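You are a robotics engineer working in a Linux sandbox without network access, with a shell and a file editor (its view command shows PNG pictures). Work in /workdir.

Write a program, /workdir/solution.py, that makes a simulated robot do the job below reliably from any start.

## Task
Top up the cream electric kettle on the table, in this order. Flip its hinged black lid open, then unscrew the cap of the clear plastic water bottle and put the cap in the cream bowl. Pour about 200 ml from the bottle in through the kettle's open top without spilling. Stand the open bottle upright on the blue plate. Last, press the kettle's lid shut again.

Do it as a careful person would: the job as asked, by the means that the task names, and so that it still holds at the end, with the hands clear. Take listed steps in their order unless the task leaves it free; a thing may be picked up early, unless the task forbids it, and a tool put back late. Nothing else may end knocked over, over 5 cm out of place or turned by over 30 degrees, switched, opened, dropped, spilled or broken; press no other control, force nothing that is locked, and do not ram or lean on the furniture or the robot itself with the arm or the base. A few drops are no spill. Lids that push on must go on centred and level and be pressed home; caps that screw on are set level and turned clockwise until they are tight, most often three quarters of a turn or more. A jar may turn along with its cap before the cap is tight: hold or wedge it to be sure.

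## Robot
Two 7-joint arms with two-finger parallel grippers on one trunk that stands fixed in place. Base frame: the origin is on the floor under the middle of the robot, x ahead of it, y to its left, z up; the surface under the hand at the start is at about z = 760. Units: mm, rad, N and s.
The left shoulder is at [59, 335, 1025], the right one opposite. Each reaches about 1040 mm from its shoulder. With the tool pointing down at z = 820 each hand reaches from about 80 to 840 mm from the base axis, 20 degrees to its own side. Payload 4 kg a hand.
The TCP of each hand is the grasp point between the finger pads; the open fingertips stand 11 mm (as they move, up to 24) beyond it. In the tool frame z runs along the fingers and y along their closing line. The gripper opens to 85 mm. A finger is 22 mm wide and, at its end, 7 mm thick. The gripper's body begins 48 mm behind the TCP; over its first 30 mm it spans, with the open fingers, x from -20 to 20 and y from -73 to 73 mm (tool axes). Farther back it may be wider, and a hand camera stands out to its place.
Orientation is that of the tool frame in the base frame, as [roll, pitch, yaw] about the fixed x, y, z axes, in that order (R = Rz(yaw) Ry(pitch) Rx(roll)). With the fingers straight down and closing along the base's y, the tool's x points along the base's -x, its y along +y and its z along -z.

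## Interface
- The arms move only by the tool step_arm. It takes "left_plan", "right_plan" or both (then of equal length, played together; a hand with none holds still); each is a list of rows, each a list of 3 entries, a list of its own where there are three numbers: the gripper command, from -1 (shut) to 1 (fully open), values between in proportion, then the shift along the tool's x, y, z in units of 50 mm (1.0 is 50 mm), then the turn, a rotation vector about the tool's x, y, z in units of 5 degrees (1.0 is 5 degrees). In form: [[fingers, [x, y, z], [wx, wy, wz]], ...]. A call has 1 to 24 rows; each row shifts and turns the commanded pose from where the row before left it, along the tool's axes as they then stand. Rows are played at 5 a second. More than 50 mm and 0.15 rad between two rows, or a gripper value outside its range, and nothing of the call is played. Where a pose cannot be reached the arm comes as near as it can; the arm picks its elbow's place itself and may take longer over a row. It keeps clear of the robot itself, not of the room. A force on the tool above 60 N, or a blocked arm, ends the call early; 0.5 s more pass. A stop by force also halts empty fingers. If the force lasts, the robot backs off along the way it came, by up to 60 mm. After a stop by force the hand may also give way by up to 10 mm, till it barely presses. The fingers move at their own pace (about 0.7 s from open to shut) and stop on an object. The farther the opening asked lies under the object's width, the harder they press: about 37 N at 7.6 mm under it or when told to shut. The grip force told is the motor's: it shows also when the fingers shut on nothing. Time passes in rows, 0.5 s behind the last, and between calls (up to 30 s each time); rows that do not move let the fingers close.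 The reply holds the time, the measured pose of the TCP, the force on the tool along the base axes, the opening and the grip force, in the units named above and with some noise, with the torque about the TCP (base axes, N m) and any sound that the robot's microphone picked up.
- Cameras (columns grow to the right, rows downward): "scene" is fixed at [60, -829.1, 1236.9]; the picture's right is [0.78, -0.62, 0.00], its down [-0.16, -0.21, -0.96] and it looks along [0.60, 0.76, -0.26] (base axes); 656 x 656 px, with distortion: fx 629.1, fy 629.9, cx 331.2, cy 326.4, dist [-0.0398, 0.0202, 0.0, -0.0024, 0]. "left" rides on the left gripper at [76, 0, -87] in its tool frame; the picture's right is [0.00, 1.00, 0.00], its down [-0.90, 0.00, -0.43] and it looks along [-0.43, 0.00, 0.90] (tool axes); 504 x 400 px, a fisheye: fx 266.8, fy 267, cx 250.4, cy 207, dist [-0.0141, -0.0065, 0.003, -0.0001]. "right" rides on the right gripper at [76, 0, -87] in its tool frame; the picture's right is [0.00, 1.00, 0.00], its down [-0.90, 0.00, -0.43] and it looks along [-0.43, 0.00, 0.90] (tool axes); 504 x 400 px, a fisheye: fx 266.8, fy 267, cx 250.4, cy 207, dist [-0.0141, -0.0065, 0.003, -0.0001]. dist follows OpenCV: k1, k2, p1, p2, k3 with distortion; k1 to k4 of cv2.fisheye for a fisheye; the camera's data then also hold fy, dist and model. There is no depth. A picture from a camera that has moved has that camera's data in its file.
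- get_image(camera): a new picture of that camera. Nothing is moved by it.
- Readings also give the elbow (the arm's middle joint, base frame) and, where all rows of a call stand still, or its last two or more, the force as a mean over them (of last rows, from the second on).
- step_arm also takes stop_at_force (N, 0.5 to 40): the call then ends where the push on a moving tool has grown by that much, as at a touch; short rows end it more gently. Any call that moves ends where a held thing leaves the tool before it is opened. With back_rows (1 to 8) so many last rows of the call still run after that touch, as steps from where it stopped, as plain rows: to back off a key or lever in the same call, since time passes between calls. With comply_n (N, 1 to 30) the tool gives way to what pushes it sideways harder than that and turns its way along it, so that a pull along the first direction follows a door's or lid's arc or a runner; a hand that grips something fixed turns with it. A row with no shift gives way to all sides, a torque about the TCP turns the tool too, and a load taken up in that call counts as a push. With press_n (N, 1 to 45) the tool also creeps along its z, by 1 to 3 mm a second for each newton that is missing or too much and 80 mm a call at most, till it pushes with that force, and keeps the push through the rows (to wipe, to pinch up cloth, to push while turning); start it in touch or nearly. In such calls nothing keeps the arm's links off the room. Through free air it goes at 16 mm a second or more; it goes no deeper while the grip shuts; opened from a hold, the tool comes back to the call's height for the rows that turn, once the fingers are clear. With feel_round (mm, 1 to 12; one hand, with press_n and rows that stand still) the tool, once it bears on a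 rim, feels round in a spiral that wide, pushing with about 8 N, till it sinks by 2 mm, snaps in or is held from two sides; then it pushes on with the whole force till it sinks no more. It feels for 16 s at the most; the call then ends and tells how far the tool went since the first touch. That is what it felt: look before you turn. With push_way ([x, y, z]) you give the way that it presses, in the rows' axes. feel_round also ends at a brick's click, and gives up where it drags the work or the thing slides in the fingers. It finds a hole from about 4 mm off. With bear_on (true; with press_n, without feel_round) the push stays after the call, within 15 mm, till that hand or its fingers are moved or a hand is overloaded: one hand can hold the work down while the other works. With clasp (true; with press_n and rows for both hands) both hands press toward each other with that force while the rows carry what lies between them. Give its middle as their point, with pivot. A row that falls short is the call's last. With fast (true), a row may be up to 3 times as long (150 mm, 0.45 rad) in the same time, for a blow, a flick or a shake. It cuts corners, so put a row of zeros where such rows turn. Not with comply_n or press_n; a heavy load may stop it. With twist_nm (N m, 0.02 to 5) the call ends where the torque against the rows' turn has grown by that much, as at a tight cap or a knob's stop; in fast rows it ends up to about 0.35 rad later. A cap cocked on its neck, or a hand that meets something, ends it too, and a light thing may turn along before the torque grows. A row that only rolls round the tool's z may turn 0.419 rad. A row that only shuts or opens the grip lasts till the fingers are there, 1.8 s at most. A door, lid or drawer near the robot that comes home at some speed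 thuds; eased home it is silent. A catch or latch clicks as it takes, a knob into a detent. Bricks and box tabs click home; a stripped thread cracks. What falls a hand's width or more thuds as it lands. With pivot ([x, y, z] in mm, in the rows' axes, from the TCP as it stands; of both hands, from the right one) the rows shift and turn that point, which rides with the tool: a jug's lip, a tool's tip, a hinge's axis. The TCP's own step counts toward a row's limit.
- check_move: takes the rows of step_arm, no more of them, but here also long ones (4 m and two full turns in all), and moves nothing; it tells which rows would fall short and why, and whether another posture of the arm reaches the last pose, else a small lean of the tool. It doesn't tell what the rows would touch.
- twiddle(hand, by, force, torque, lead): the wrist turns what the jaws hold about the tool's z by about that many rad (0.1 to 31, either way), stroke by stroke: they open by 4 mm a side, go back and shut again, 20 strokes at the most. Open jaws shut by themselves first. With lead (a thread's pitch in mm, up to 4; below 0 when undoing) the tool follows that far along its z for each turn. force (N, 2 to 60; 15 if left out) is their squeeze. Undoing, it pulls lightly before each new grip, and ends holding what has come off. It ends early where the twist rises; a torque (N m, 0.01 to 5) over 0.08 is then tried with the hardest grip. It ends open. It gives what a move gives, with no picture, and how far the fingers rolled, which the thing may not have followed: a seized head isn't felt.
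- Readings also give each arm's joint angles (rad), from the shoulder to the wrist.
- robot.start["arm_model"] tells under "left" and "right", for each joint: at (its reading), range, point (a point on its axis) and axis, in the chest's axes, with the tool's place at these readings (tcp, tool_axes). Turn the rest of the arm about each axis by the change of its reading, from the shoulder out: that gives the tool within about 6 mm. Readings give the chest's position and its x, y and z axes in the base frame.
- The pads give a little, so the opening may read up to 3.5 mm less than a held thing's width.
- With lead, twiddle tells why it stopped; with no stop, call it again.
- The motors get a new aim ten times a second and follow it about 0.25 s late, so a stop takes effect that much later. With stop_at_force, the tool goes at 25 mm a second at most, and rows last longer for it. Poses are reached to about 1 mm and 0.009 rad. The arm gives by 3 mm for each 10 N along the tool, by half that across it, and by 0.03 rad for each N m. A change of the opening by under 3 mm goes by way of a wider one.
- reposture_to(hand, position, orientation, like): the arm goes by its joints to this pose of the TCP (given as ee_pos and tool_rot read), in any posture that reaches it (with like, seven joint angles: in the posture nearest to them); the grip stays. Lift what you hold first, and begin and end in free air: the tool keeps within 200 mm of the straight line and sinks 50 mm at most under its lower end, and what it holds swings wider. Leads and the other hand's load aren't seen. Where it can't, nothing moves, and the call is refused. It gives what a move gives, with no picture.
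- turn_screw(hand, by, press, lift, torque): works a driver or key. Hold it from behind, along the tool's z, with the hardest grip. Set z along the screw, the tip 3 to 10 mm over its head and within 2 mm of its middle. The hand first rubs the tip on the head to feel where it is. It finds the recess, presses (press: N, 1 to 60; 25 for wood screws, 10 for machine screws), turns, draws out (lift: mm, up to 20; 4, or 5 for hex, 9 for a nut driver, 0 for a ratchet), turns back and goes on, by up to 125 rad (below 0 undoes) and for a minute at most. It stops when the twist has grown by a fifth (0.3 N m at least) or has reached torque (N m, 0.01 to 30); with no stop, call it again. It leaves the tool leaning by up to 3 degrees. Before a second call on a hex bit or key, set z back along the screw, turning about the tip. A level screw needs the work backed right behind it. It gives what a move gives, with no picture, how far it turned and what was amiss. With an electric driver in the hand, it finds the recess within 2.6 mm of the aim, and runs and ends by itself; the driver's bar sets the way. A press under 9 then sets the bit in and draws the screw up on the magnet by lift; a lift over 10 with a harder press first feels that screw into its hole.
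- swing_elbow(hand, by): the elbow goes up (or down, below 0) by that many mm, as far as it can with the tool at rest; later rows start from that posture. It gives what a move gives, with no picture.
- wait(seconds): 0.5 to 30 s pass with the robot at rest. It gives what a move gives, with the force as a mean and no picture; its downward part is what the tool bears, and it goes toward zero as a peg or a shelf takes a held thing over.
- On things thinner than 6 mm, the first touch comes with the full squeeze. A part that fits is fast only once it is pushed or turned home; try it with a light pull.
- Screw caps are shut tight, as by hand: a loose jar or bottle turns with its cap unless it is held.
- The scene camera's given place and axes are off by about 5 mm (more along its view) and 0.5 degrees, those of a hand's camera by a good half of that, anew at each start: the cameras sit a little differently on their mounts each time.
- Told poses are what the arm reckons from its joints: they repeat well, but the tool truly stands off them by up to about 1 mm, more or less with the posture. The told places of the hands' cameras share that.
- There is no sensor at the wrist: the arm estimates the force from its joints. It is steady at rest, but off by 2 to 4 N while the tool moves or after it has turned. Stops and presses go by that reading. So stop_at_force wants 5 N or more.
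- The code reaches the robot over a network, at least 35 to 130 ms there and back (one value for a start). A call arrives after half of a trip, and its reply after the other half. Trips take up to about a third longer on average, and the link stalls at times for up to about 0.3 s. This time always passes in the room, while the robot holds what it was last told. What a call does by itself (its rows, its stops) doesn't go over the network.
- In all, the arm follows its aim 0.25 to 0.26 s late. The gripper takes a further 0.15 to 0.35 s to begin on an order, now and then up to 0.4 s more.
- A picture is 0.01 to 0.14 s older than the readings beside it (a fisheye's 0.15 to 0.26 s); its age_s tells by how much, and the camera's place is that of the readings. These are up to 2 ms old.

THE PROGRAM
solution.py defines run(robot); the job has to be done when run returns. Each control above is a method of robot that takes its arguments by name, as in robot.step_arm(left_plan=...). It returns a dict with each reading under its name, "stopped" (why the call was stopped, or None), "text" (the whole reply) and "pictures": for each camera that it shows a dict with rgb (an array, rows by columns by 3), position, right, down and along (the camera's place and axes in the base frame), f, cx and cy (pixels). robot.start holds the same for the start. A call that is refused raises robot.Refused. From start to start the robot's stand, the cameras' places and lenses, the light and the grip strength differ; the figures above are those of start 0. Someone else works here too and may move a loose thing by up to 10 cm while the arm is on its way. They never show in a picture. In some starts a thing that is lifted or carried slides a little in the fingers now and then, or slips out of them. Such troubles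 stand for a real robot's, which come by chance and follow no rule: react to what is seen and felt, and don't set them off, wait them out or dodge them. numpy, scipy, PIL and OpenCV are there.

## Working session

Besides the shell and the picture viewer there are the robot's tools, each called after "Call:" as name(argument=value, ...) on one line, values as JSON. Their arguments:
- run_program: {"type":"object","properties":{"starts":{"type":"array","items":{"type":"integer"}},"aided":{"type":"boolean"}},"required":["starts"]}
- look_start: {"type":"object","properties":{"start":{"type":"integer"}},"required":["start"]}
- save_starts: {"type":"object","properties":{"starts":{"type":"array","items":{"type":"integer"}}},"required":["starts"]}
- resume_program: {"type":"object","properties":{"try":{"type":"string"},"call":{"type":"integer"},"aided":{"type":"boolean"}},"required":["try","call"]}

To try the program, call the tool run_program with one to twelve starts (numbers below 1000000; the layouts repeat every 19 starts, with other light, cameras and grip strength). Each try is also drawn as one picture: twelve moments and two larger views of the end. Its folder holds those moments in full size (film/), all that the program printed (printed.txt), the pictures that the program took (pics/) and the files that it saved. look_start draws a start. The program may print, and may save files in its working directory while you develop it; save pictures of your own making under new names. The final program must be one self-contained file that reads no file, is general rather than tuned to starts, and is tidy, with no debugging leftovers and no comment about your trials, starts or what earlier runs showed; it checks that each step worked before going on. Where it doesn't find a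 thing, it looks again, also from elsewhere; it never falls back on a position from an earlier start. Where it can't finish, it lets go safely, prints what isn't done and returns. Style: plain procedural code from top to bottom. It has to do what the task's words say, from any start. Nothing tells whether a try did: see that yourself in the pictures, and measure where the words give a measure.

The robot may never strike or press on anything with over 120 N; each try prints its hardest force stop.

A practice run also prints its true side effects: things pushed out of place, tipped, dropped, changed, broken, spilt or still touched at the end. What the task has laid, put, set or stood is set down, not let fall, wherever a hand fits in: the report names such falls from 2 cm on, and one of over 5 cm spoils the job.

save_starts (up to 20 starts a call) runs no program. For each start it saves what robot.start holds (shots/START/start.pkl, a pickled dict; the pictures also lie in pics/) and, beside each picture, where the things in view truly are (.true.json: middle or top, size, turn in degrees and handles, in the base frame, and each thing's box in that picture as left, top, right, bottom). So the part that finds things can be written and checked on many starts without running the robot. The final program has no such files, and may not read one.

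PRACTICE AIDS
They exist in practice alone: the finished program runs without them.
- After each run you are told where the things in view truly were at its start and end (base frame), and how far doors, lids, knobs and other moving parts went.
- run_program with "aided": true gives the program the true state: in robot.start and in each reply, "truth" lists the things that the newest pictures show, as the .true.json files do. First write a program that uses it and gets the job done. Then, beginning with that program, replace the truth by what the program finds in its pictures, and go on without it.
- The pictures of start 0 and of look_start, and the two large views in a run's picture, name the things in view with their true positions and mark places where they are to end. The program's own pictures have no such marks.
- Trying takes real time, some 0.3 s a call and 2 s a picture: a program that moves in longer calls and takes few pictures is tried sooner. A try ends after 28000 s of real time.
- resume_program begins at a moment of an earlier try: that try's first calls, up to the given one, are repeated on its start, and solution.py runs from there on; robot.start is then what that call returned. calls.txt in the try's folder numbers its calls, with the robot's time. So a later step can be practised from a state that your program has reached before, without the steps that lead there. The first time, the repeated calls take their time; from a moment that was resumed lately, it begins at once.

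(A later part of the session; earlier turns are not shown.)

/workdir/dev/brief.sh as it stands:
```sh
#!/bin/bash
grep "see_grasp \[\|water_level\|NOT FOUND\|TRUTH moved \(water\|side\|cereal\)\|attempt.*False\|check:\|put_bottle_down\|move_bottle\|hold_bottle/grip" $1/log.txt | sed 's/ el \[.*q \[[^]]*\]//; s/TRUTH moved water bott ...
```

Call:
run_program(starts=[1,2,3,4,5,6,7,8,9,10,11,12], aided=true)

```text
start 1: the program ran to its end; ended at 350 s after 205 calls; force stops 0; side effects: none; picture: runs/025_start1/film.png
truly, at the start (base frame, mm): electric kettle lid middle [569.0, 183.0, 959.0], turned to -0.0 degrees (shut 0.0, open 82.0); water bottle middle [540.0, -70.0, 866.0], turned 90.0 degrees; electric kettle middle [570.0, 211.0, 858.0], turned 90.0 degrees; side plate middle [660.0, -280.0, 770.0], turned 90.0 degrees; lid middle [540.0, -70.0, 970.0], turned 90.0 degrees; cereal bowl middle [440.0, -250.0, 794.0], turned 90.0 degrees
truly, at the end (base frame, mm): electric kettle lid middle [569.0, 184.0, 959.0], turned to -0.0 degrees (shut 0.0, open 82.0); water bottle middle [652.0, -281.0, 873.0], turned 73.0 degrees; electric kettle middle [569.0, 212.0, 858.0], turned 89.0 degrees; side plate middle [660.0, -280.0, 770.0], turned 90.0 degrees; cereal bowl middle [440.0, -250.0, 794.0], turned 90.0 degrees; lid middle [439.0, -251.0, 774.0], turned -17.0 degrees; electric kettle switch middle [666.0, 234.0, 782.0], turned to 0.0 degrees (shut 0.0, open 14.0)
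truly, parts that move: electric kettle lid turns from 0 (shut) to 82 (open) degrees: -0 at the start, -0 to 82 on the way, -0 at the end; electric kettle switch turns from 0 (shut) to 14 (open) degrees: -0 at the start, -0 to -0 on the way, 0 at the end
SCENARIO ('high_grip', 82, 55)
The bottle has slid by 89 mm and is taken anew.
Poured about 201 ml.
The kettle is topped up.
real 553 s

start 2: the program ran to its end; ended at 435 s after 247 calls; force stops 0; side effects: none; picture: runs/025_start2/film.png
truly, at the start (base frame, mm): electric kettle lid middle [619.0, 183.0, 959.0], turned to -0.0 degrees (shut 0.0, open 82.0); water bottle middle [590.0, -70.0, 866.0], turned 90.0 degrees; electric kettle middle [620.0, 211.0, 858.0], turned 90.0 degrees; side plate middle [710.0, -280.0, 770.0], turned 90.0 degrees; lid middle [590.0, -70.0, 970.0], turned 90.0 degrees; cereal bowl middle [490.0, -250.0, 794.0], turned 90.0 degrees
truly, at the end (base frame, mm): electric kettle lid middle [619.0, 184.0, 959.0], turned to -0.0 degrees (shut 0.0, open 82.0); water bottle middle [707.0, -282.0, 873.0], turned 59.0 degrees; electric kettle middle [619.0, 212.0, 858.0], turned 90.0 degrees; side plate middle [710.0, -280.0, 770.0], turned 90.0 degrees; cereal bowl middle [490.0, -250.0, 794.0], turned 90.0 degrees; lid middle [489.0, -249.0, 774.0], turned -19.0 degrees
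truly, parts that move: electric kettle lid turns from 0 (shut) to 82 (open) degrees: -0 at the start, -0 to 82 on the way, -0 at the end; electric kettle switch turns from 0 (shut) to 14 (open) degrees: -0 at the start, -0 to -0 on the way, 0 at the end
SCENARIO ('high_grip', 78, 55)
The bottle has slid by 90 mm and is taken anew.
The bottle has slid by 12 mm and is taken anew.
Poured about 200 ml.
The kettle is topped up.
real 581 s

start 3: the program ran to its end; ended at 373 s after 206 calls; force stops 0; side effects: none; picture: runs/025_start3/film.png
truly, at the start (base frame, mm): electric kettle lid middle [619.0, 134.0, 959.0], turned to -0.0 degrees (shut 0.0, open 82.0); water bottle middle [590.0, -120.0, 866.0], turned 90.0 degrees; electric kettle middle [620.0, 162.0, 858.0], turned 90.0 degrees; side plate middle [710.0, -330.0, 770.0], turned 90.0 degrees; lid middle [590.0, -120.0, 970.0], turned 90.0 degrees; cereal bowl middle [490.0, -300.0, 794.0], turned 90.0 degrees
truly, at the end (base frame, mm): electric kettle lid middle [620.0, 135.0, 959.0], turned to -0.0 degrees (shut 0.0, open 82.0); water bottle middle [706.0, -331.0, 873.0], turned 77.0 degrees; electric kettle middle [621.0, 163.0, 858.0], turned 90.0 degrees; side plate middle [710.0, -330.0, 770.0], turned 90.0 degrees; cereal bowl middle [490.0, -300.0, 794.0], turned 90.0 degrees; lid middle [489.0, -300.0, 774.0], turned -25.0 degrees
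truly, parts that move: electric kettle lid turns from 0 (shut) to 82 (open) degrees: -0 at the start, -0 to 82 on the way, -0 at the end; electric kettle switch turns from 0 (shut) to 14 (open) degrees: -0 at the start, -0 to -0 on the way, 0 at the end
SCENARIO ('high_grip', 40, 55)
The bottle has slid by 44 mm and is taken anew.
Poured about 201 ml.
The kettle is topped up.
real 539 s

start 4: the program ran to its end; ended at 334 s after 189 calls; force stops 0; side effects: none; picture: runs/025_start4/film.png
truly, at the start (base frame, mm): electric kettle lid middle [569.0, 183.0, 959.0], turned to -0.0 degrees (shut 0.0, open 82.0); water bottle middle [540.0, -70.0, 866.0], turned 90.0 degrees; electric kettle middle [570.0, 211.0, 858.0], turned 90.0 degrees; side plate middle [660.0, -280.0, 770.0], turned 90.0 degrees; lid middle [540.0, -70.0, 970.0], turned 90.0 degrees; cereal bowl middle [440.0, -250.0, 794.0], turned 90.0 degrees
truly, at the end (base frame, mm): electric kettle lid middle [569.0, 184.0, 959.0], turned to -0.0 degrees (shut 0.0, open 82.0); water bottle middle [654.0, -280.0, 873.0], turned 71.0 degrees; electric kettle middle [570.0, 212.0, 858.0], turned 90.0 degrees; side plate middle [660.0, -280.0, 770.0], turned 90.0 degrees; cereal bowl middle [440.0, -250.0, 794.0], turned 90.0 degrees; lid middle [437.0, -250.0, 774.0], turned -18.0 degrees; electric kettle switch middle [666.0, 235.0, 782.0], turned to 0.0 degrees (shut 0.0, open 14.0)
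truly, parts that move: electric kettle lid turns from 0 (shut) to 82 (open) degrees: -0 at the start, -0 to 82 on the way, -0 at the end; electric kettle switch turns from 0 (shut) to 14 (open) degrees: -0 at the start, -0 to -0 on the way, 0 at the end
SCENARIO ('loosen', 'come_to_kettle', 1, 5, 2, 67)
The bottle has slid by 12 mm and is taken anew.
Poured about 200 ml.
The kettle is topped up.
real 484 s

start 5: the program ran to its end; ended at 431 s after 240 calls; force stops 0; side effects: none; picture: runs/025_start5/film.png
truly, at the start (base frame, mm): electric kettle lid middle [619.0, 183.0, 959.0], turned to -0.0 degrees (shut 0.0, open 82.0); water bottle middle [590.0, -70.0, 866.0], turned 90.0 degrees; electric kettle middle [620.0, 211.0, 858.0], turned 90.0 degrees; side plate middle [710.0, -280.0, 770.0], turned 90.0 degrees; lid middle [590.0, -70.0, 970.0], turned 90.0 degrees; cereal bowl middle [490.0, -250.0, 794.0], turned 90.0 degrees
truly, at the end (base frame, mm): electric kettle lid middle [620.0, 184.0, 959.0], turned to -0.0 degrees (shut 0.0, open 82.0); water bottle middle [701.0, -278.0, 873.0], turned 65.0 degrees; electric kettle middle [621.0, 212.0, 858.0], turned 90.0 degrees; side plate middle [710.0, -280.0, 770.0], turned 90.0 degrees; cereal bowl middle [490.0, -250.0, 794.0], turned 90.0 degrees; lid middle [488.0, -251.0, 774.0], turned -19.0 degrees
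truly, parts that move: electric kettle lid turns from 0 (shut) to 82 (open) degrees: -0 at the start, -0 to 82 on the way, -0 at the end; electric kettle switch turns from 0 (shut) to 14 (open) degrees: -0 at the start, -0 to -0 on the way, 0 at the end
SCENARIO ('loosen', 'come_to_kettle', 1, 5, 2, 67)
The bottle has slid by 11 mm and is taken anew.
The bottle has slid by 28 mm and is taken anew.
Poured about 201 ml.
The kettle is topped up.
real 587 s

start 6: the program ran to its end; ended at 341 s after 189 calls; force stops 0; side effects: none; picture: runs/025_start6/film.png
truly, at the start (base frame, mm): electric kettle lid middle [619.0, 133.0, 959.0], turned to -0.0 degrees (shut 0.0, open 82.0); water bottle middle [590.0, -120.0, 866.0], turned 90.0 degrees; electric kettle middle [620.0, 161.0, 858.0], turned 90.0 degrees; side plate middle [710.0, -330.0, 770.0], turned 90.0 degrees; lid middle [590.0, -120.0, 970.0], turned 90.0 degrees
truly, at the end (base frame, mm): electric kettle lid middle [620.0, 134.0, 959.0], turned to -0.0 degrees (shut 0.0, open 82.0); water bottle middle [706.0, -334.0, 873.0], turned 80.0 degrees; electric kettle middle [621.0, 162.0, 858.0], turned 90.0 degrees; side plate middle [710.0, -330.0, 770.0], turned 90.0 degrees; cereal bowl middle [490.0, -300.0, 794.0], turned 90.0 degrees; lid middle [490.0, -301.0, 774.0], turned -25.0 degrees
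truly, parts that move: electric kettle lid turns from 0 (shut) to 82 (open) degrees: -0 at the start, -0 to 82 on the way, -0 at the end; electric kettle switch turns from 0 (shut) to 14 (open) degrees: -0 at the start, -0 to -0 on the way, 0 at the end
SCENARIO ('loosen', 'come_to_kettle', 1, 5, 2, 67)
The bottle has slid by 12 mm and is taken anew.
Poured about 200 ml.
The kettle is topped up.
real 491 s

start 7: the program ran to its end; ended at 261 s after 156 calls; force stops 0; side effects: none; picture: runs/025_start7/film.png
truly, at the start (base frame, mm): electric kettle lid middle [569.0, 183.0, 959.0], turned to -0.0 degrees (shut 0.0, open 82.0); water bottle middle [540.0, -70.0, 866.0], turned 90.0 degrees; electric kettle middle [570.0, 211.0, 858.0], turned 90.0 degrees; side plate middle [660.0, -280.0, 770.0], turned 90.0 degrees; lid middle [540.0, -70.0, 970.0], turned 90.0 degrees; cereal bowl middle [440.0, -250.0, 794.0], turned 90.0 degrees
truly, at the end (base frame, mm): electric kettle lid middle [569.0, 184.0, 959.0], turned to -0.0 degrees (shut 0.0, open 82.0); water bottle middle [651.0, -282.0, 873.0], turned 84.0 degrees; electric kettle middle [569.0, 212.0, 858.0], turned 90.0 degrees; side plate middle [665.0, -296.0, 770.0], turned 91.0 degrees; cereal bowl middle [440.0, -250.0, 794.0], turned 90.0 degrees; lid middle [438.0, -249.0, 774.0], turned -17.0 degrees; electric kettle switch middle [666.0, 236.0, 782.0], turned to 0.0 degrees (shut 0.0, open 14.0)
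truly, parts that move: electric kettle lid turns from 0 (shut) to 82 (open) degrees: -0 at the start, -0 to 82 on the way, -0 at the end; electric kettle switch turns from 0 (shut) to 14 (open) degrees: -0 at the start, -0 to -0 on the way, 0 at the end
SCENARIO ('loosen', 'carry_over', 2, 2, 2, 67)
Poured about 200 ml.
The kettle is topped up.
real 421 s

start 8: the program ran to its end; ended at 354 s after 198 calls; force stops 0; side effects: spilled 5 ml or g; something was spilt; picture: runs/025_start8/film.png
truly, at the start (base frame, mm): electric kettle lid middle [619.0, 183.0, 959.0], turned to -0.0 degrees (shut 0.0, open 82.0); water bottle middle [590.0, -70.0, 866.0], turned 90.0 degrees; electric kettle middle [620.0, 211.0, 858.0], turned 90.0 degrees; side plate middle [710.0, -280.0, 770.0], turned 90.0 degrees; lid middle [590.0, -70.0, 970.0], turned 90.0 degrees; cereal bowl middle [490.0, -250.0, 794.0], turned 90.0 degrees
truly, at the end (base frame, mm): electric kettle lid middle [618.0, 184.0, 959.0], turned to -0.0 degrees (shut 0.0, open 82.0); water bottle middle [703.0, -289.0, 873.0], turned 55.0 degrees; electric kettle middle [619.0, 212.0, 858.0], turned 90.0 degrees; side plate middle [717.0, -301.0, 770.0], turned 91.0 degrees; cereal bowl middle [490.0, -250.0, 794.0], turned 90.0 degrees; lid middle [488.0, -249.0, 774.0], turned -18.0 degrees
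truly, parts that move: electric kettle lid turns from 0 (shut) to 82 (open) degrees: -0 at the start, -0 to 82 on the way, -0 at the end; electric kettle switch turns from 0 (shut) to 14 (open) degrees: -0 at the start, -0 to -0 on the way, 0 at the end
SCENARIO ('loosen', 'carry_over', 2, 0, 2, 67)
The bottle has slid by 13 mm and is taken anew.
Poured about 200 ml.
The kettle is topped up.
real 644 s

start 9: the program ran to its end; ended at 242 s after 146 calls; force stops 0; side effects: none; picture: runs/025_start9/film.png
truly, at the start (base frame, mm): electric kettle lid middle [619.0, 134.0, 959.0], turned to -0.0 degrees (shut 0.0, open 82.0); water bottle middle [590.0, -120.0, 866.0], turned 90.0 degrees; electric kettle middle [620.0, 162.0, 858.0], turned 90.0 degrees; side plate middle [710.0, -330.0, 770.0], turned 90.0 degrees; lid middle [590.0, -120.0, 970.0], turned 90.0 degrees; cereal bowl middle [490.0, -300.0, 794.0], turned 90.0 degrees
truly, at the end (base frame, mm): electric kettle lid middle [620.0, 135.0, 959.0], turned to -0.0 degrees (shut 0.0, open 82.0); water bottle middle [708.0, -330.0, 873.0], turned 89.0 degrees; electric kettle middle [621.0, 163.0, 858.0], turned 89.0 degrees; side plate middle [711.0, -329.0, 770.0], turned 91.0 degrees; cereal bowl middle [490.0, -300.0, 794.0], turned 90.0 degrees; lid middle [488.0, -300.0, 774.0], turned -25.0 degrees
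truly, parts that move: electric kettle lid turns from 0 (shut) to 82 (open) degrees: -0 at the start, -0 to 82 on the way, -0 at the end; electric kettle switch turns from 0 (shut) to 14 (open) degrees: -0 at the start, -0 to -0 on the way, 0 at the end
SCENARIO ('loosen', 'carry_over', 3, 1, 2, 67)
Poured about 200 ml.
The kettle is topped up.
real 413 s

start 10: the program ran to its end; ended at 246 s after 152 calls; force stops 0; side effects: none; picture: runs/025_start10/film.png
truly, at the start (base frame, mm): electric kettle lid middle [569.0, 183.0, 959.0], turned to -0.0 degrees (shut 0.0, open 82.0); water bottle middle [540.0, -70.0, 866.0], turned 90.0 degrees; electric kettle middle [570.0, 211.0, 858.0], turned 90.0 degrees; side plate middle [660.0, -280.0, 770.0], turned 90.0 degrees; lid middle [540.0, -70.0, 970.0], turned 90.0 degrees; cereal bowl middle [440.0, -250.0, 794.0], turned 90.0 degrees
truly, at the end (base frame, mm): electric kettle lid middle [568.0, 184.0, 959.0], turned to -0.0 degrees (shut 0.0, open 82.0); water bottle middle [659.0, -286.0, 873.0], turned 89.0 degrees; electric kettle middle [568.0, 212.0, 858.0], turned 90.0 degrees; side plate middle [660.0, -280.0, 770.0], turned 90.0 degrees; cereal bowl middle [440.0, -250.0, 794.0], turned 90.0 degrees; lid middle [437.0, -251.0, 774.0], turned -18.0 degrees; electric kettle switch middle [665.0, 237.0, 782.0], turned to 0.0 degrees (shut 0.0, open 14.0)
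truly, parts that move: electric kettle lid turns from 0 (shut) to 82 (open) degrees: -0 at the start, -0 to 82 on the way, -0 at the end; electric kettle switch turns from 0 (shut) to 14 (open) degrees: -0 at the start, -0 to -0 on the way, 0 at the end
SCENARIO ('loosen', 'carry_over', 4, 1, 2, 67)
Poured about 200 ml.
Trouble: the left hand did not get through: out of reach
The kettle is topped up.
real 436 s

start 11: the program ran to its end; ended at 254 s after 147 calls; force stops 0; side effects: none; picture: runs/025_start11/film.png
truly, at the start (base frame, mm): electric kettle lid middle [619.0, 183.0, 959.0], turned to -0.0 degrees (shut 0.0, open 82.0); water bottle middle [590.0, -70.0, 866.0], turned 90.0 degrees; electric kettle middle [620.0, 211.0, 858.0], turned 90.0 degrees; side plate middle [710.0, -280.0, 770.0], turned 90.0 degrees; lid middle [590.0, -70.0, 970.0], turned 90.0 degrees; cereal bowl middle [490.0, -250.0, 794.0], turned 90.0 degrees
truly, at the end (base frame, mm): electric kettle lid middle [619.0, 184.0, 959.0], turned to -0.0 degrees (shut 0.0, open 82.0); water bottle middle [705.0, -280.0, 873.0], turned 112.0 degrees; electric kettle middle [620.0, 212.0, 858.0], turned 90.0 degrees; side plate middle [710.0, -280.0, 770.0], turned 90.0 degrees; cereal bowl middle [490.0, -250.0, 794.0], turned 90.0 degrees; lid middle [488.0, -251.0, 774.0], turned -19.0 degrees
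truly, parts that move: electric kettle lid turns from 0 (shut) to 82 (open) degrees: -0 at the start, -0 to 82 on the way, -0 at the end; electric kettle switch turns from 0 (shut) to 14 (open) degrees: -0 at the start, -0 to -0 on the way, 0 at the end
SCENARIO ('loosen', 'carry_over', 1, 5, 2, 67)
Poured about 201 ml.
The kettle is topped up.
real 470 s

start 12: the program ran to its end; ended at 386 s after 223 calls; force stops 0; side effects: none; picture: runs/025_start12/film.png
truly, at the start (base frame, mm): electric kettle lid middle [569.0, 183.0, 959.0], turned to -0.0 degrees (shut 0.0, open 82.0); water bottle middle [540.0, -70.0, 866.0], turned 90.0 degrees; electric kettle middle [570.0, 211.0, 858.0], turned 90.0 degrees; side plate middle [660.0, -280.0, 770.0], turned 90.0 degrees; lid middle [540.0, -70.0, 970.0], turned 90.0 degrees; cereal bowl middle [440.0, -250.0, 794.0], turned 90.0 degrees
truly, at the end (base frame, mm): electric kettle lid middle [570.0, 184.0, 959.0], turned to -0.0 degrees (shut 0.0, open 82.0); water bottle middle [652.0, -279.0, 873.0], turned 74.0 degrees; electric kettle middle [570.0, 212.0, 858.0], turned 90.0 degrees; side plate middle [660.0, -280.0, 770.0], turned 90.0 degrees; cereal bowl middle [440.0, -250.0, 794.0], turned 90.0 degrees; lid middle [438.0, -251.0, 774.0], turned 35.0 degrees; electric kettle switch middle [666.0, 237.0, 782.0], turned to 0.0 degrees (shut 0.0, open 14.0)
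truly, parts that move: electric kettle lid turns from 0 (shut) to 82 (open) degrees: -0 at the start, -0 to 82 on the way, -0 at the end; electric kettle switch turns from 0 (shut) to 14 (open) degrees: -0 at the start, -0 to -0 on the way, 0 at the end
SCENARIO ('move_bottle', (30, 90))
The bottle has slid by 9 mm and is taken anew.
Poured about 200 ml.
The kettle is topped up.
real 592 s
```

```bash
cd /workdir; f(){ sed 's/ el \[.*q \[[^]]*\]//; s/TRUTH moved water bottle.*->/  B/; s/now None//' | cut -c1-170; }; for s in 8 5 12; do echo "=== $s"; grep -E "come_to_kettle|/tip|carry_over|lower_bottle/lower|see_grasp \[|TRUTH moved (water|side)|STAGED|check:|attempt.*False|hold_bottle/grip" runs/025_start$s/log.txt | f | grep -v "pic v"; done
```

```text
=== 8
44 t=82.5 hold_bottle/grip/set_fingers L 1 p [591.1 -69.7 869.8] F [-0.4  0.4  0.4] gap 62.8  
77 t=149.7 pour/come_to_kettle L 14 p [618.4  29.  882.1] F [-1.1 -1.5  4. ] gap 64.5  
        B [620.0, 28.0, 868.0] yaw 127.0 tilt 3 
       see_grasp [78.2 -5.8  1.8]
       see_grasp [78.1 -5.8  1.8]
82 t=153.1 hold_bottle/lower_bottle/lower L 1 p [618.3  21.4 881.2] F [ 1.7 -0.9  3. ] gap 64.0  
83 t=154.4 hold_bottle/lower_bottle/lower L 6 p [618.3  21.4 881.2] F [ 1.6  0.8 -0.6] gap 64.0 stopped in row 3 (left hand): the force on the tool changed by as much as 
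        B [620.0, 23.0, 866.0] yaw 127.0 tilt 0 
114 t=224.2 hold_bottle/grip/set_fingers L 1 p [623.1  25.4 870.1] F [ 0.1 -0.3 -0.1] gap 62.8  
119 t=233.0 pour/come_to_kettle L 8 p [617.8  30.6 878.1] F [ 0.8  1.  -4.6] gap 62.8  
        B [615.0, 30.0, 875.0] yaw 111.0 tilt 1 
       see_grasp [90.4 -2.  -1.8]
124 t=238.9 pour/pour_down_to/tip L 13 p [619.   45.  982.6] F [ 1.4  1.1 -4.7] gap 62.8  
        B [616.0, 42.0, 981.0] yaw 122.0 tilt 53 
       see_grasp [91.6 -2.  -0.6]
129 t=243.3 pour/pour_down_to/tip L 6 p [619.5  49.7 988.3] F [ 0.5  0.3 -5.9] gap 62.8  
130 t=245.3 pour/pour_down_to/tip L 7 p [618.6  50.  990.3] F [ 1.4  0.9 -5.1] gap 62.8  
        B [616.0, 47.0, 989.0] yaw 136.0 tilt 69 
       see_grasp [91.4 -1.5 -0.4]
134 t=251.9 pour_down_to/tip_back/tip L 4 p [618.1  47.2 988.4] F [ 1.2  2.5 -5.3] gap 62.8  
        B [615.0, 45.0, 987.0] yaw 124.0 tilt 56 
       see_grasp [91.8 -1.7 -0.6]
137 t=258.4 pour_down_to/tip_back/tip L 14 p [618.5  28.  876.4] F [-0.2 -0.7 -4.1] gap 62.8  
        B [616.0, 28.0, 874.0] yaw 111.0 tilt 1 
142 t=263.3 pour/come_to_kettle L 8 p [618.7  28.7 877.8] F [-0.2 -2.1 -4.8] gap 62.8  
       see_grasp [90.3 -1.9 -1.8]
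       see_grasp [90.7 -2.  -1.6]
151 t=275.8 stand_bottle/carry_over L 14 p [ 669.5 -149.5  897.9] F [ 0.5 -1.1 -4. ] gap 62.8  
        B [666.0, -148.0, 896.0] yaw 83.0 tilt 1 
       see_grasp [90.6 -1.8 -2.9]
STAGED 7
154 t=279.8 stand_bottle/carry_over L 7 p [ 680.9 -189.4  897.3] F [0.9 0.2 0.3] gap 61.9  
        B [669.0, -181.0, 881.0] yaw 69.0 tilt 1 
      TRUTH moved side plate [710.0, -280.0, 770.0] -> [717.0, -301.0, 770.0] yaw 91.0 tilt 0 
       see_grasp [ 75.6   0.4 -16.4]
157 t=284.0 stand_bottle/carry_over L 8 p [ 698.4 -229.4  910.8] F [ 0.1 -1.2 -4. ] gap 61.9  
        B [686.0, -219.0, 896.0] yaw 63.0 tilt 5 
       see_grasp [ 75.8   0.2 -16.4]
160 t=287.6 stand_bottle/carry_over L 8 p [ 714.7 -287.9  899.1] F [ 0.3 -0.6 -5.7] gap 61.9  
        B [704.0, -276.0, 884.0] yaw 54.0 tilt 6 
       see_grasp [ 76.    0.5 -16.9]
168 t=295.9 stand_bottle/carry_over L 8 p [ 721.  -309.4  897.6] F [-1.1 -2.6 -4.3] gap 61.9  
        B [710.0, -297.0, 883.0] yaw 53.0 tilt 5 
       see_grasp [ 75.9   0.5 -16.7]
173 t=299.9 stand_bottle/lower_bottle/lower L 1 p [ 719.3 -310.2  897.8] F [ 0.4  0.5 -4.8] gap 61.9  
174 t=301.9 stand_bottle/lower_bottle/lower L 9 p [ 720.2 -310.3  889.3] F [ 0.3  0.1 -2.3] gap 61.9 stopped in row 7 (left hand): the force on the tool changed by as muc
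        B [703.0, -289.0, 873.0] yaw 55.0 tilt 0 
=== 5
44 t=80.0 hold_bottle/grip/set_fingers L 1 p [593.2 -72.2 871.2] F [-1.1  0.   3. ] gap 62.6  
STAGED 14
77 t=146.2 pour/come_to_kettle L 14 p [618.2  31.  881.3] F [ 0.6 -1.9  3.2] gap 62.3  
        B [618.0, 30.0, 867.0] yaw 135.0 tilt 2 
       see_grasp [79.2 -3.2  0.1]
       see_grasp [79.2 -3.3  0.1]
82 t=149.3 hold_bottle/lower_bottle/lower L 1 p [619.1  26.2 880.2] F [-0.3  1.3  3.4] gap 62.3  
83 t=150.6 hold_bottle/lower_bottle/lower L 6 p [619.1  26.1 880. ] F [-1.4 -1.7 -0.8] gap 61.9 stopped in row 3 (left hand): the force on the tool changed by as much as 
        B [619.0, 27.0, 866.0] yaw 135.0 tilt 0 
114 t=219.1 hold_bottle/grip/set_fingers L 1 p [623.9  28.4 870.3] F [ 0.6  1.1 -0.3] gap 63.4  
119 t=227.6 pour/come_to_kettle L 8 p [618.6  31.9 878.8] F [ 2.3  1.7 -4.7] gap 63.4  
        B [613.0, 32.0, 875.0] yaw 123.0 tilt 0 
       see_grasp [89.4 -0.5 -3.1]
124 t=233.3 pour/pour_down_to/tip L 13 p [620.3  49.1 981.5] F [ 1.7  0.5 -3.3] gap 64.1  
        B [612.0, 28.0, 962.0] yaw 135.0 tilt 45 
       see_grasp [63.8  7.9 -9. ]
127 t=235.3 pour_down_to/tip_back/tip L 1 p [623.5  39.9 985.4] F [ 3.   1.7 -3.8] gap 64.1  
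        B [614.0, 19.0, 966.0] yaw 134.0 tilt 46 
       see_grasp [64.1  7.8 -8.5]
130 t=240.4 pour_down_to/tip_back/tip L 12 p [622.6  32.2 904.4] F [ 1.4  0.  -5.1] gap 64.1  
        B [614.0, 31.0, 877.0] yaw 125.0 tilt 3 
       see_grasp [64.   7.9 -8.5]
133 t=242.4 hold_bottle/lower_bottle/lower L 1 p [622.6  31.1 904.4] F [ 0.5  1.2 -3.4] gap 64.1  
134 t=244.3 hold_bottle/lower_bottle/lower L 9 p [622.3  30.8 895. ] F [ 0.2 -0.2 -5.1] gap 64.1 stopped in row 6 (left hand): the force on the tool changed by as much as
        B [608.0, 28.0, 866.0] yaw 125.0 tilt 0 
165 t=316.0 hold_bottle/grip/set_fingers L 1 p [613.3  29.7 870.5] F [ 0.8 -2.1  0.8] gap 62.6  
170 t=324.6 pour/come_to_kettle L 8 p [618.3  32.1 878.3] F [ 1.2 -1.9 -3.2] gap 62.6  
        B [613.0, 32.0, 875.0] yaw 114.0 tilt 0 
       see_grasp [89.3  0.1 -2.8]
175 t=330.3 pour/pour_down_to/tip L 13 p [620.5  49.  981.4] F [ 1.7 -2.1 -3.8] gap 62.6  
        B [615.0, 46.0, 979.0] yaw 125.0 tilt 52 
       see_grasp [90.3  0.2 -1.4]
180 t=334.6 pour/pour_down_to/tip L 6 p [620.4  52.3 987.3] F [ 0.8  0.7 -2.5] gap 62.6  
181 t=336.7 pour/pour_down_to/tip L 8 p [619.1  54.5 988.8] F [ 1.4 -0.8 -2.7] gap 62.6  
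        B [614.0, 51.0, 988.0] yaw 139.0 tilt 68 
       see_grasp [90.   0.4 -0.7]
185 t=343.2 pour_down_to/tip_back/tip L 4 p [619.2  52.1 986.3] F [ 0.7  0.6 -4.3] gap 62.6  
        B [614.0, 49.0, 985.0] yaw 127.0 tilt 55 
       see_grasp [90.4  0.3 -0.6]
188 t=349.5 pour_down_to/tip_back/tip L 14 p [619.4  32.4 878.3] F [-0.3 -0.6 -5.2] gap 62.6  
        B [614.0, 33.0, 875.0] yaw 113.0 tilt 0 
192 t=353.0 pour/come_to_kettle L 8 p [618.   32.1 878.5] F [ 0.2 -1.4 -3.8] gap 62.6  
       see_grasp [89.5 -0.3 -3. ]
       see_grasp [89.6 -0.3 -2.9]
201 t=365.8 stand_bottle/carry_over L 13 p [ 669.  -149.2  897.9] F [-1.   0.4 -5.5] gap 62.6  
        B [664.0, -146.0, 894.0] yaw 86.0 tilt 1 
       see_grasp [89.6 -0.3 -3.5]
204 t=369.1 stand_bottle/carry_over L 7 p [ 679.6 -186.5  898.4] F [ 0.7  0.7 -5.5] gap 62.6  
        B [675.0, -184.0, 896.0] yaw 80.0 tilt 1 
       see_grasp [89.3 -0.6 -3.4]
207 t=372.3 stand_bottle/carry_over L 7 p [ 691.1 -225.9  898.1] F [-0.4 -0.9 -5. ] gap 62.6  
        B [687.0, -223.0, 895.0] yaw 74.0 tilt 1 
       see_grasp [89.5 -0.6 -3.3]
210 t=375.6 stand_bottle/carry_over L 8 p [ 706.3 -285.   886.4] F [ 1.5  0.7 -3.6] gap 62.6  
        B [703.0, -281.0, 882.0] yaw 65.0 tilt 1 
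       see_grasp [89.5 -0.9 -3.6]
215 t=380.5 stand_bottle/lower_bottle/lower L 1 p [ 706.3 -284.8  886.4] F [ 0.1  0.1 -4.5] gap 62.6  
216 t=382.4 stand_bottle/lower_bottle/lower L 9 p [ 706.1 -284.   877.1] F [-0.9  1.1 -2.1] gap 62.6 stopped in row 7 (left hand): the force on the tool changed by as muc
        B [701.0, -278.0, 873.0] yaw 65.0 tilt 0 
=== 12
43 t=76.0 hold_bottle/grip/set_fingers L 1 p [543.5 -70.2 870. ] F [ 1.2  1.1 -0.3] gap 62.4  
       see_grasp [90.  0.  0.]
47 t=79.4 move_bottle/carry_over L 7 p [552.1 -36.8 878.3] F [ 1.9 -0.1 -4.8] gap 62.4  
        B [549.0, -37.0, 875.0] yaw 110.0 tilt 0 
       see_grasp [90.  0.  0.]
50 t=84.0 move_bottle/carry_over L 14 p [568.2  22.1 878.4] F [-0.3  0.3 -6.2] gap 62.4  
        B [565.0, 19.0, 876.0] yaw 143.0 tilt 0 
       see_grasp [90.  0.  0.]
53 t=85.9 move_bottle/lower_bottle/lower L 1 p [568.3  22.2 878.5] F [ 0.   0.  -4.7] gap 61.9  
54 t=87.7 move_bottle/lower_bottle/lower L 9 p [568.7  21.3 869.6] F [ 1.   0.8 -2. ] gap 61.9 stopped in row 6 (left hand): the force on the tool changed by as much as w
STAGED
        B [566.0, 18.0, 866.0] yaw 144.0 tilt 0 
77 t=121.8 hold_bottle/grip/set_fingers L 1 p [570.5  21.3 870. ] F [ 1.3 -0.1 -1.7] gap 61.1  
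110 t=196.7 pour/come_to_kettle L 8 p [566.4  31.1 878.4] F [ 0.9  1.  -5.2] gap 61.1  
        B [562.0, 28.0, 875.0] yaw 136.0 tilt 0 
       see_grasp [89.3  0.5 -3.3]
115 t=202.5 pour/pour_down_to/tip L 13 p [569.2  48.  981.6] F [ 2.4 -1.4 -6.3] gap 61.1  
        B [565.0, 43.0, 980.0] yaw 148.0 tilt 52 
       see_grasp [89.9  0.3 -1.3]
120 t=206.9 pour/pour_down_to/tip L 6 p [569.   52.9 988. ] F [ 1.4 -1.9 -4.5] gap 61.1  
121 t=209.1 pour/pour_down_to/tip L 8 p [568.2  54.1 988.1] F [ 2.1 -1.6 -4.6] gap 61.1  
        B [564.0, 48.0, 987.0] yaw 159.0 tilt 68 
       see_grasp [89.8  0.2 -2.2]
125 t=215.6 pour_down_to/tip_back/tip L 4 p [568.5  51.9 987.5] F [ 1.  -0.8 -5.7] gap 61.1  
       see_grasp [89.9  0.5 -1.3]
128 t=222.0 pour_down_to/tip_back/tip L 14 p [567.9  31.7 878.6] F [ 0.3  1.2 -4.1] gap 61.1  
        B [563.0, 29.0, 870.0] yaw 135.0 tilt 2 
133 t=226.8 pour/come_to_kettle L 8 p [568.8  31.7 879.3] F [ 0.1  1.6 -5.1] gap 61.1  
       see_grasp [83.9  0.3 -7. ]
       see_grasp [83.9  0.3 -7. ]
138 t=230.1 hold_bottle/lower_bottle/lower L 1 p [571.6  31.9 878.7] F [-0.4 -0.3 -3.6] gap 61.1  
139 t=231.5 hold_bottle/lower_bottle/lower L 7 p [571.3  31.8 875.1] F [-0.5  0.6 -2.7] gap 61.1 stopped in row 4 (left hand): the force on the tool changed by as much as
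        B [566.0, 29.0, 866.0] yaw 134.0 tilt 0 
170 t=299.8 hold_bottle/grip/set_fingers L 1 p [570.7  33.1 870.2] F [ 0.4 -0.8 -0.5] gap 63.2  
175 t=308.5 pour/come_to_kettle L 8 p [567.7  30.8 878.9] F [ 1.1  0.4 -4.5] gap 63.2  
        B [562.0, 28.0, 875.0] yaw 120.0 tilt 0 
       see_grasp [89.1  0.7 -3.9]
       see_grasp [89.1  0.7 -3.8]
184 t=321.4 stand_bottle/carry_over L 13 p [ 619.8 -145.1  898.3] F [ 0.5  0.9 -2.7] gap 63.2  
        B [614.0, -146.0, 895.0] yaw 94.0 tilt 1 
       see_grasp [89.3  1.  -3.9]
187 t=324.8 stand_bottle/carry_over L 7 p [ 630.2 -184.5  898.1] F [ 0.3  0.8 -3.8] gap 63.2  
        B [624.0, -185.0, 895.0] yaw 88.0 tilt 1 
       see_grasp [89.4  0.8 -4.1]
190 t=328.2 stand_bottle/carry_over L 7 p [ 641.2 -222.9  898.5] F [ 0.4  0.1 -3.4] gap 63.2  
        B [635.0, -223.0, 895.0] yaw 83.0 tilt 2 
       see_grasp [89.4  0.7 -3.8]
193 t=331.7 stand_bottle/carry_over L 8 p [ 658.7 -280.5  886.6] F [ 0.7 -0.5 -3.7] gap 63.2  
        B [653.0, -280.0, 883.0] yaw 74.0 tilt 1 
       see_grasp [89.5  0.5 -3.7]
198 t=335.2 stand_bottle/lower_bottle/lower L 1 p [ 658.3 -281.7  886.3] F [ 0.1  0.  -4.8] gap 63.2  
199 t=337.1 stand_bottle/lower_bottle/lower L 9 p [ 658.2 -281.   876.8] F [-0.4  0.1 -1.3] gap 63.2 stopped in row 7 (left hand): the force on the tool changed by as muc
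        B [652.0, -279.0, 873.0] yaw 74.0 tilt 0 
```

```bash
cd /workdir; cat > solution.py <<'E'
import sys; sys.path.insert(0,'/workdir/dev')
import scen
S={13:('move_bottle',(-100,0)),14:('move_bottle',(-45,85)),15:('move_bowl',(30,90)),16:('move_bottle',(-80,60)),17:('move_bottle',(0,100)),
   18:('move_bottle',(90,20)),19:('drop_cap',(20,-60)),20:('move_plate',(-20,80)),21:('move_kettle',(-70,-70)),22:('move_kettle',(95,-20),'unscrew_cap'),
   23:('move_bottle',(10,-85)),24:('drop_bottle','tip',1)}
def run(robot): scen.run(robot,S)
E
```

```text
(no output)
```

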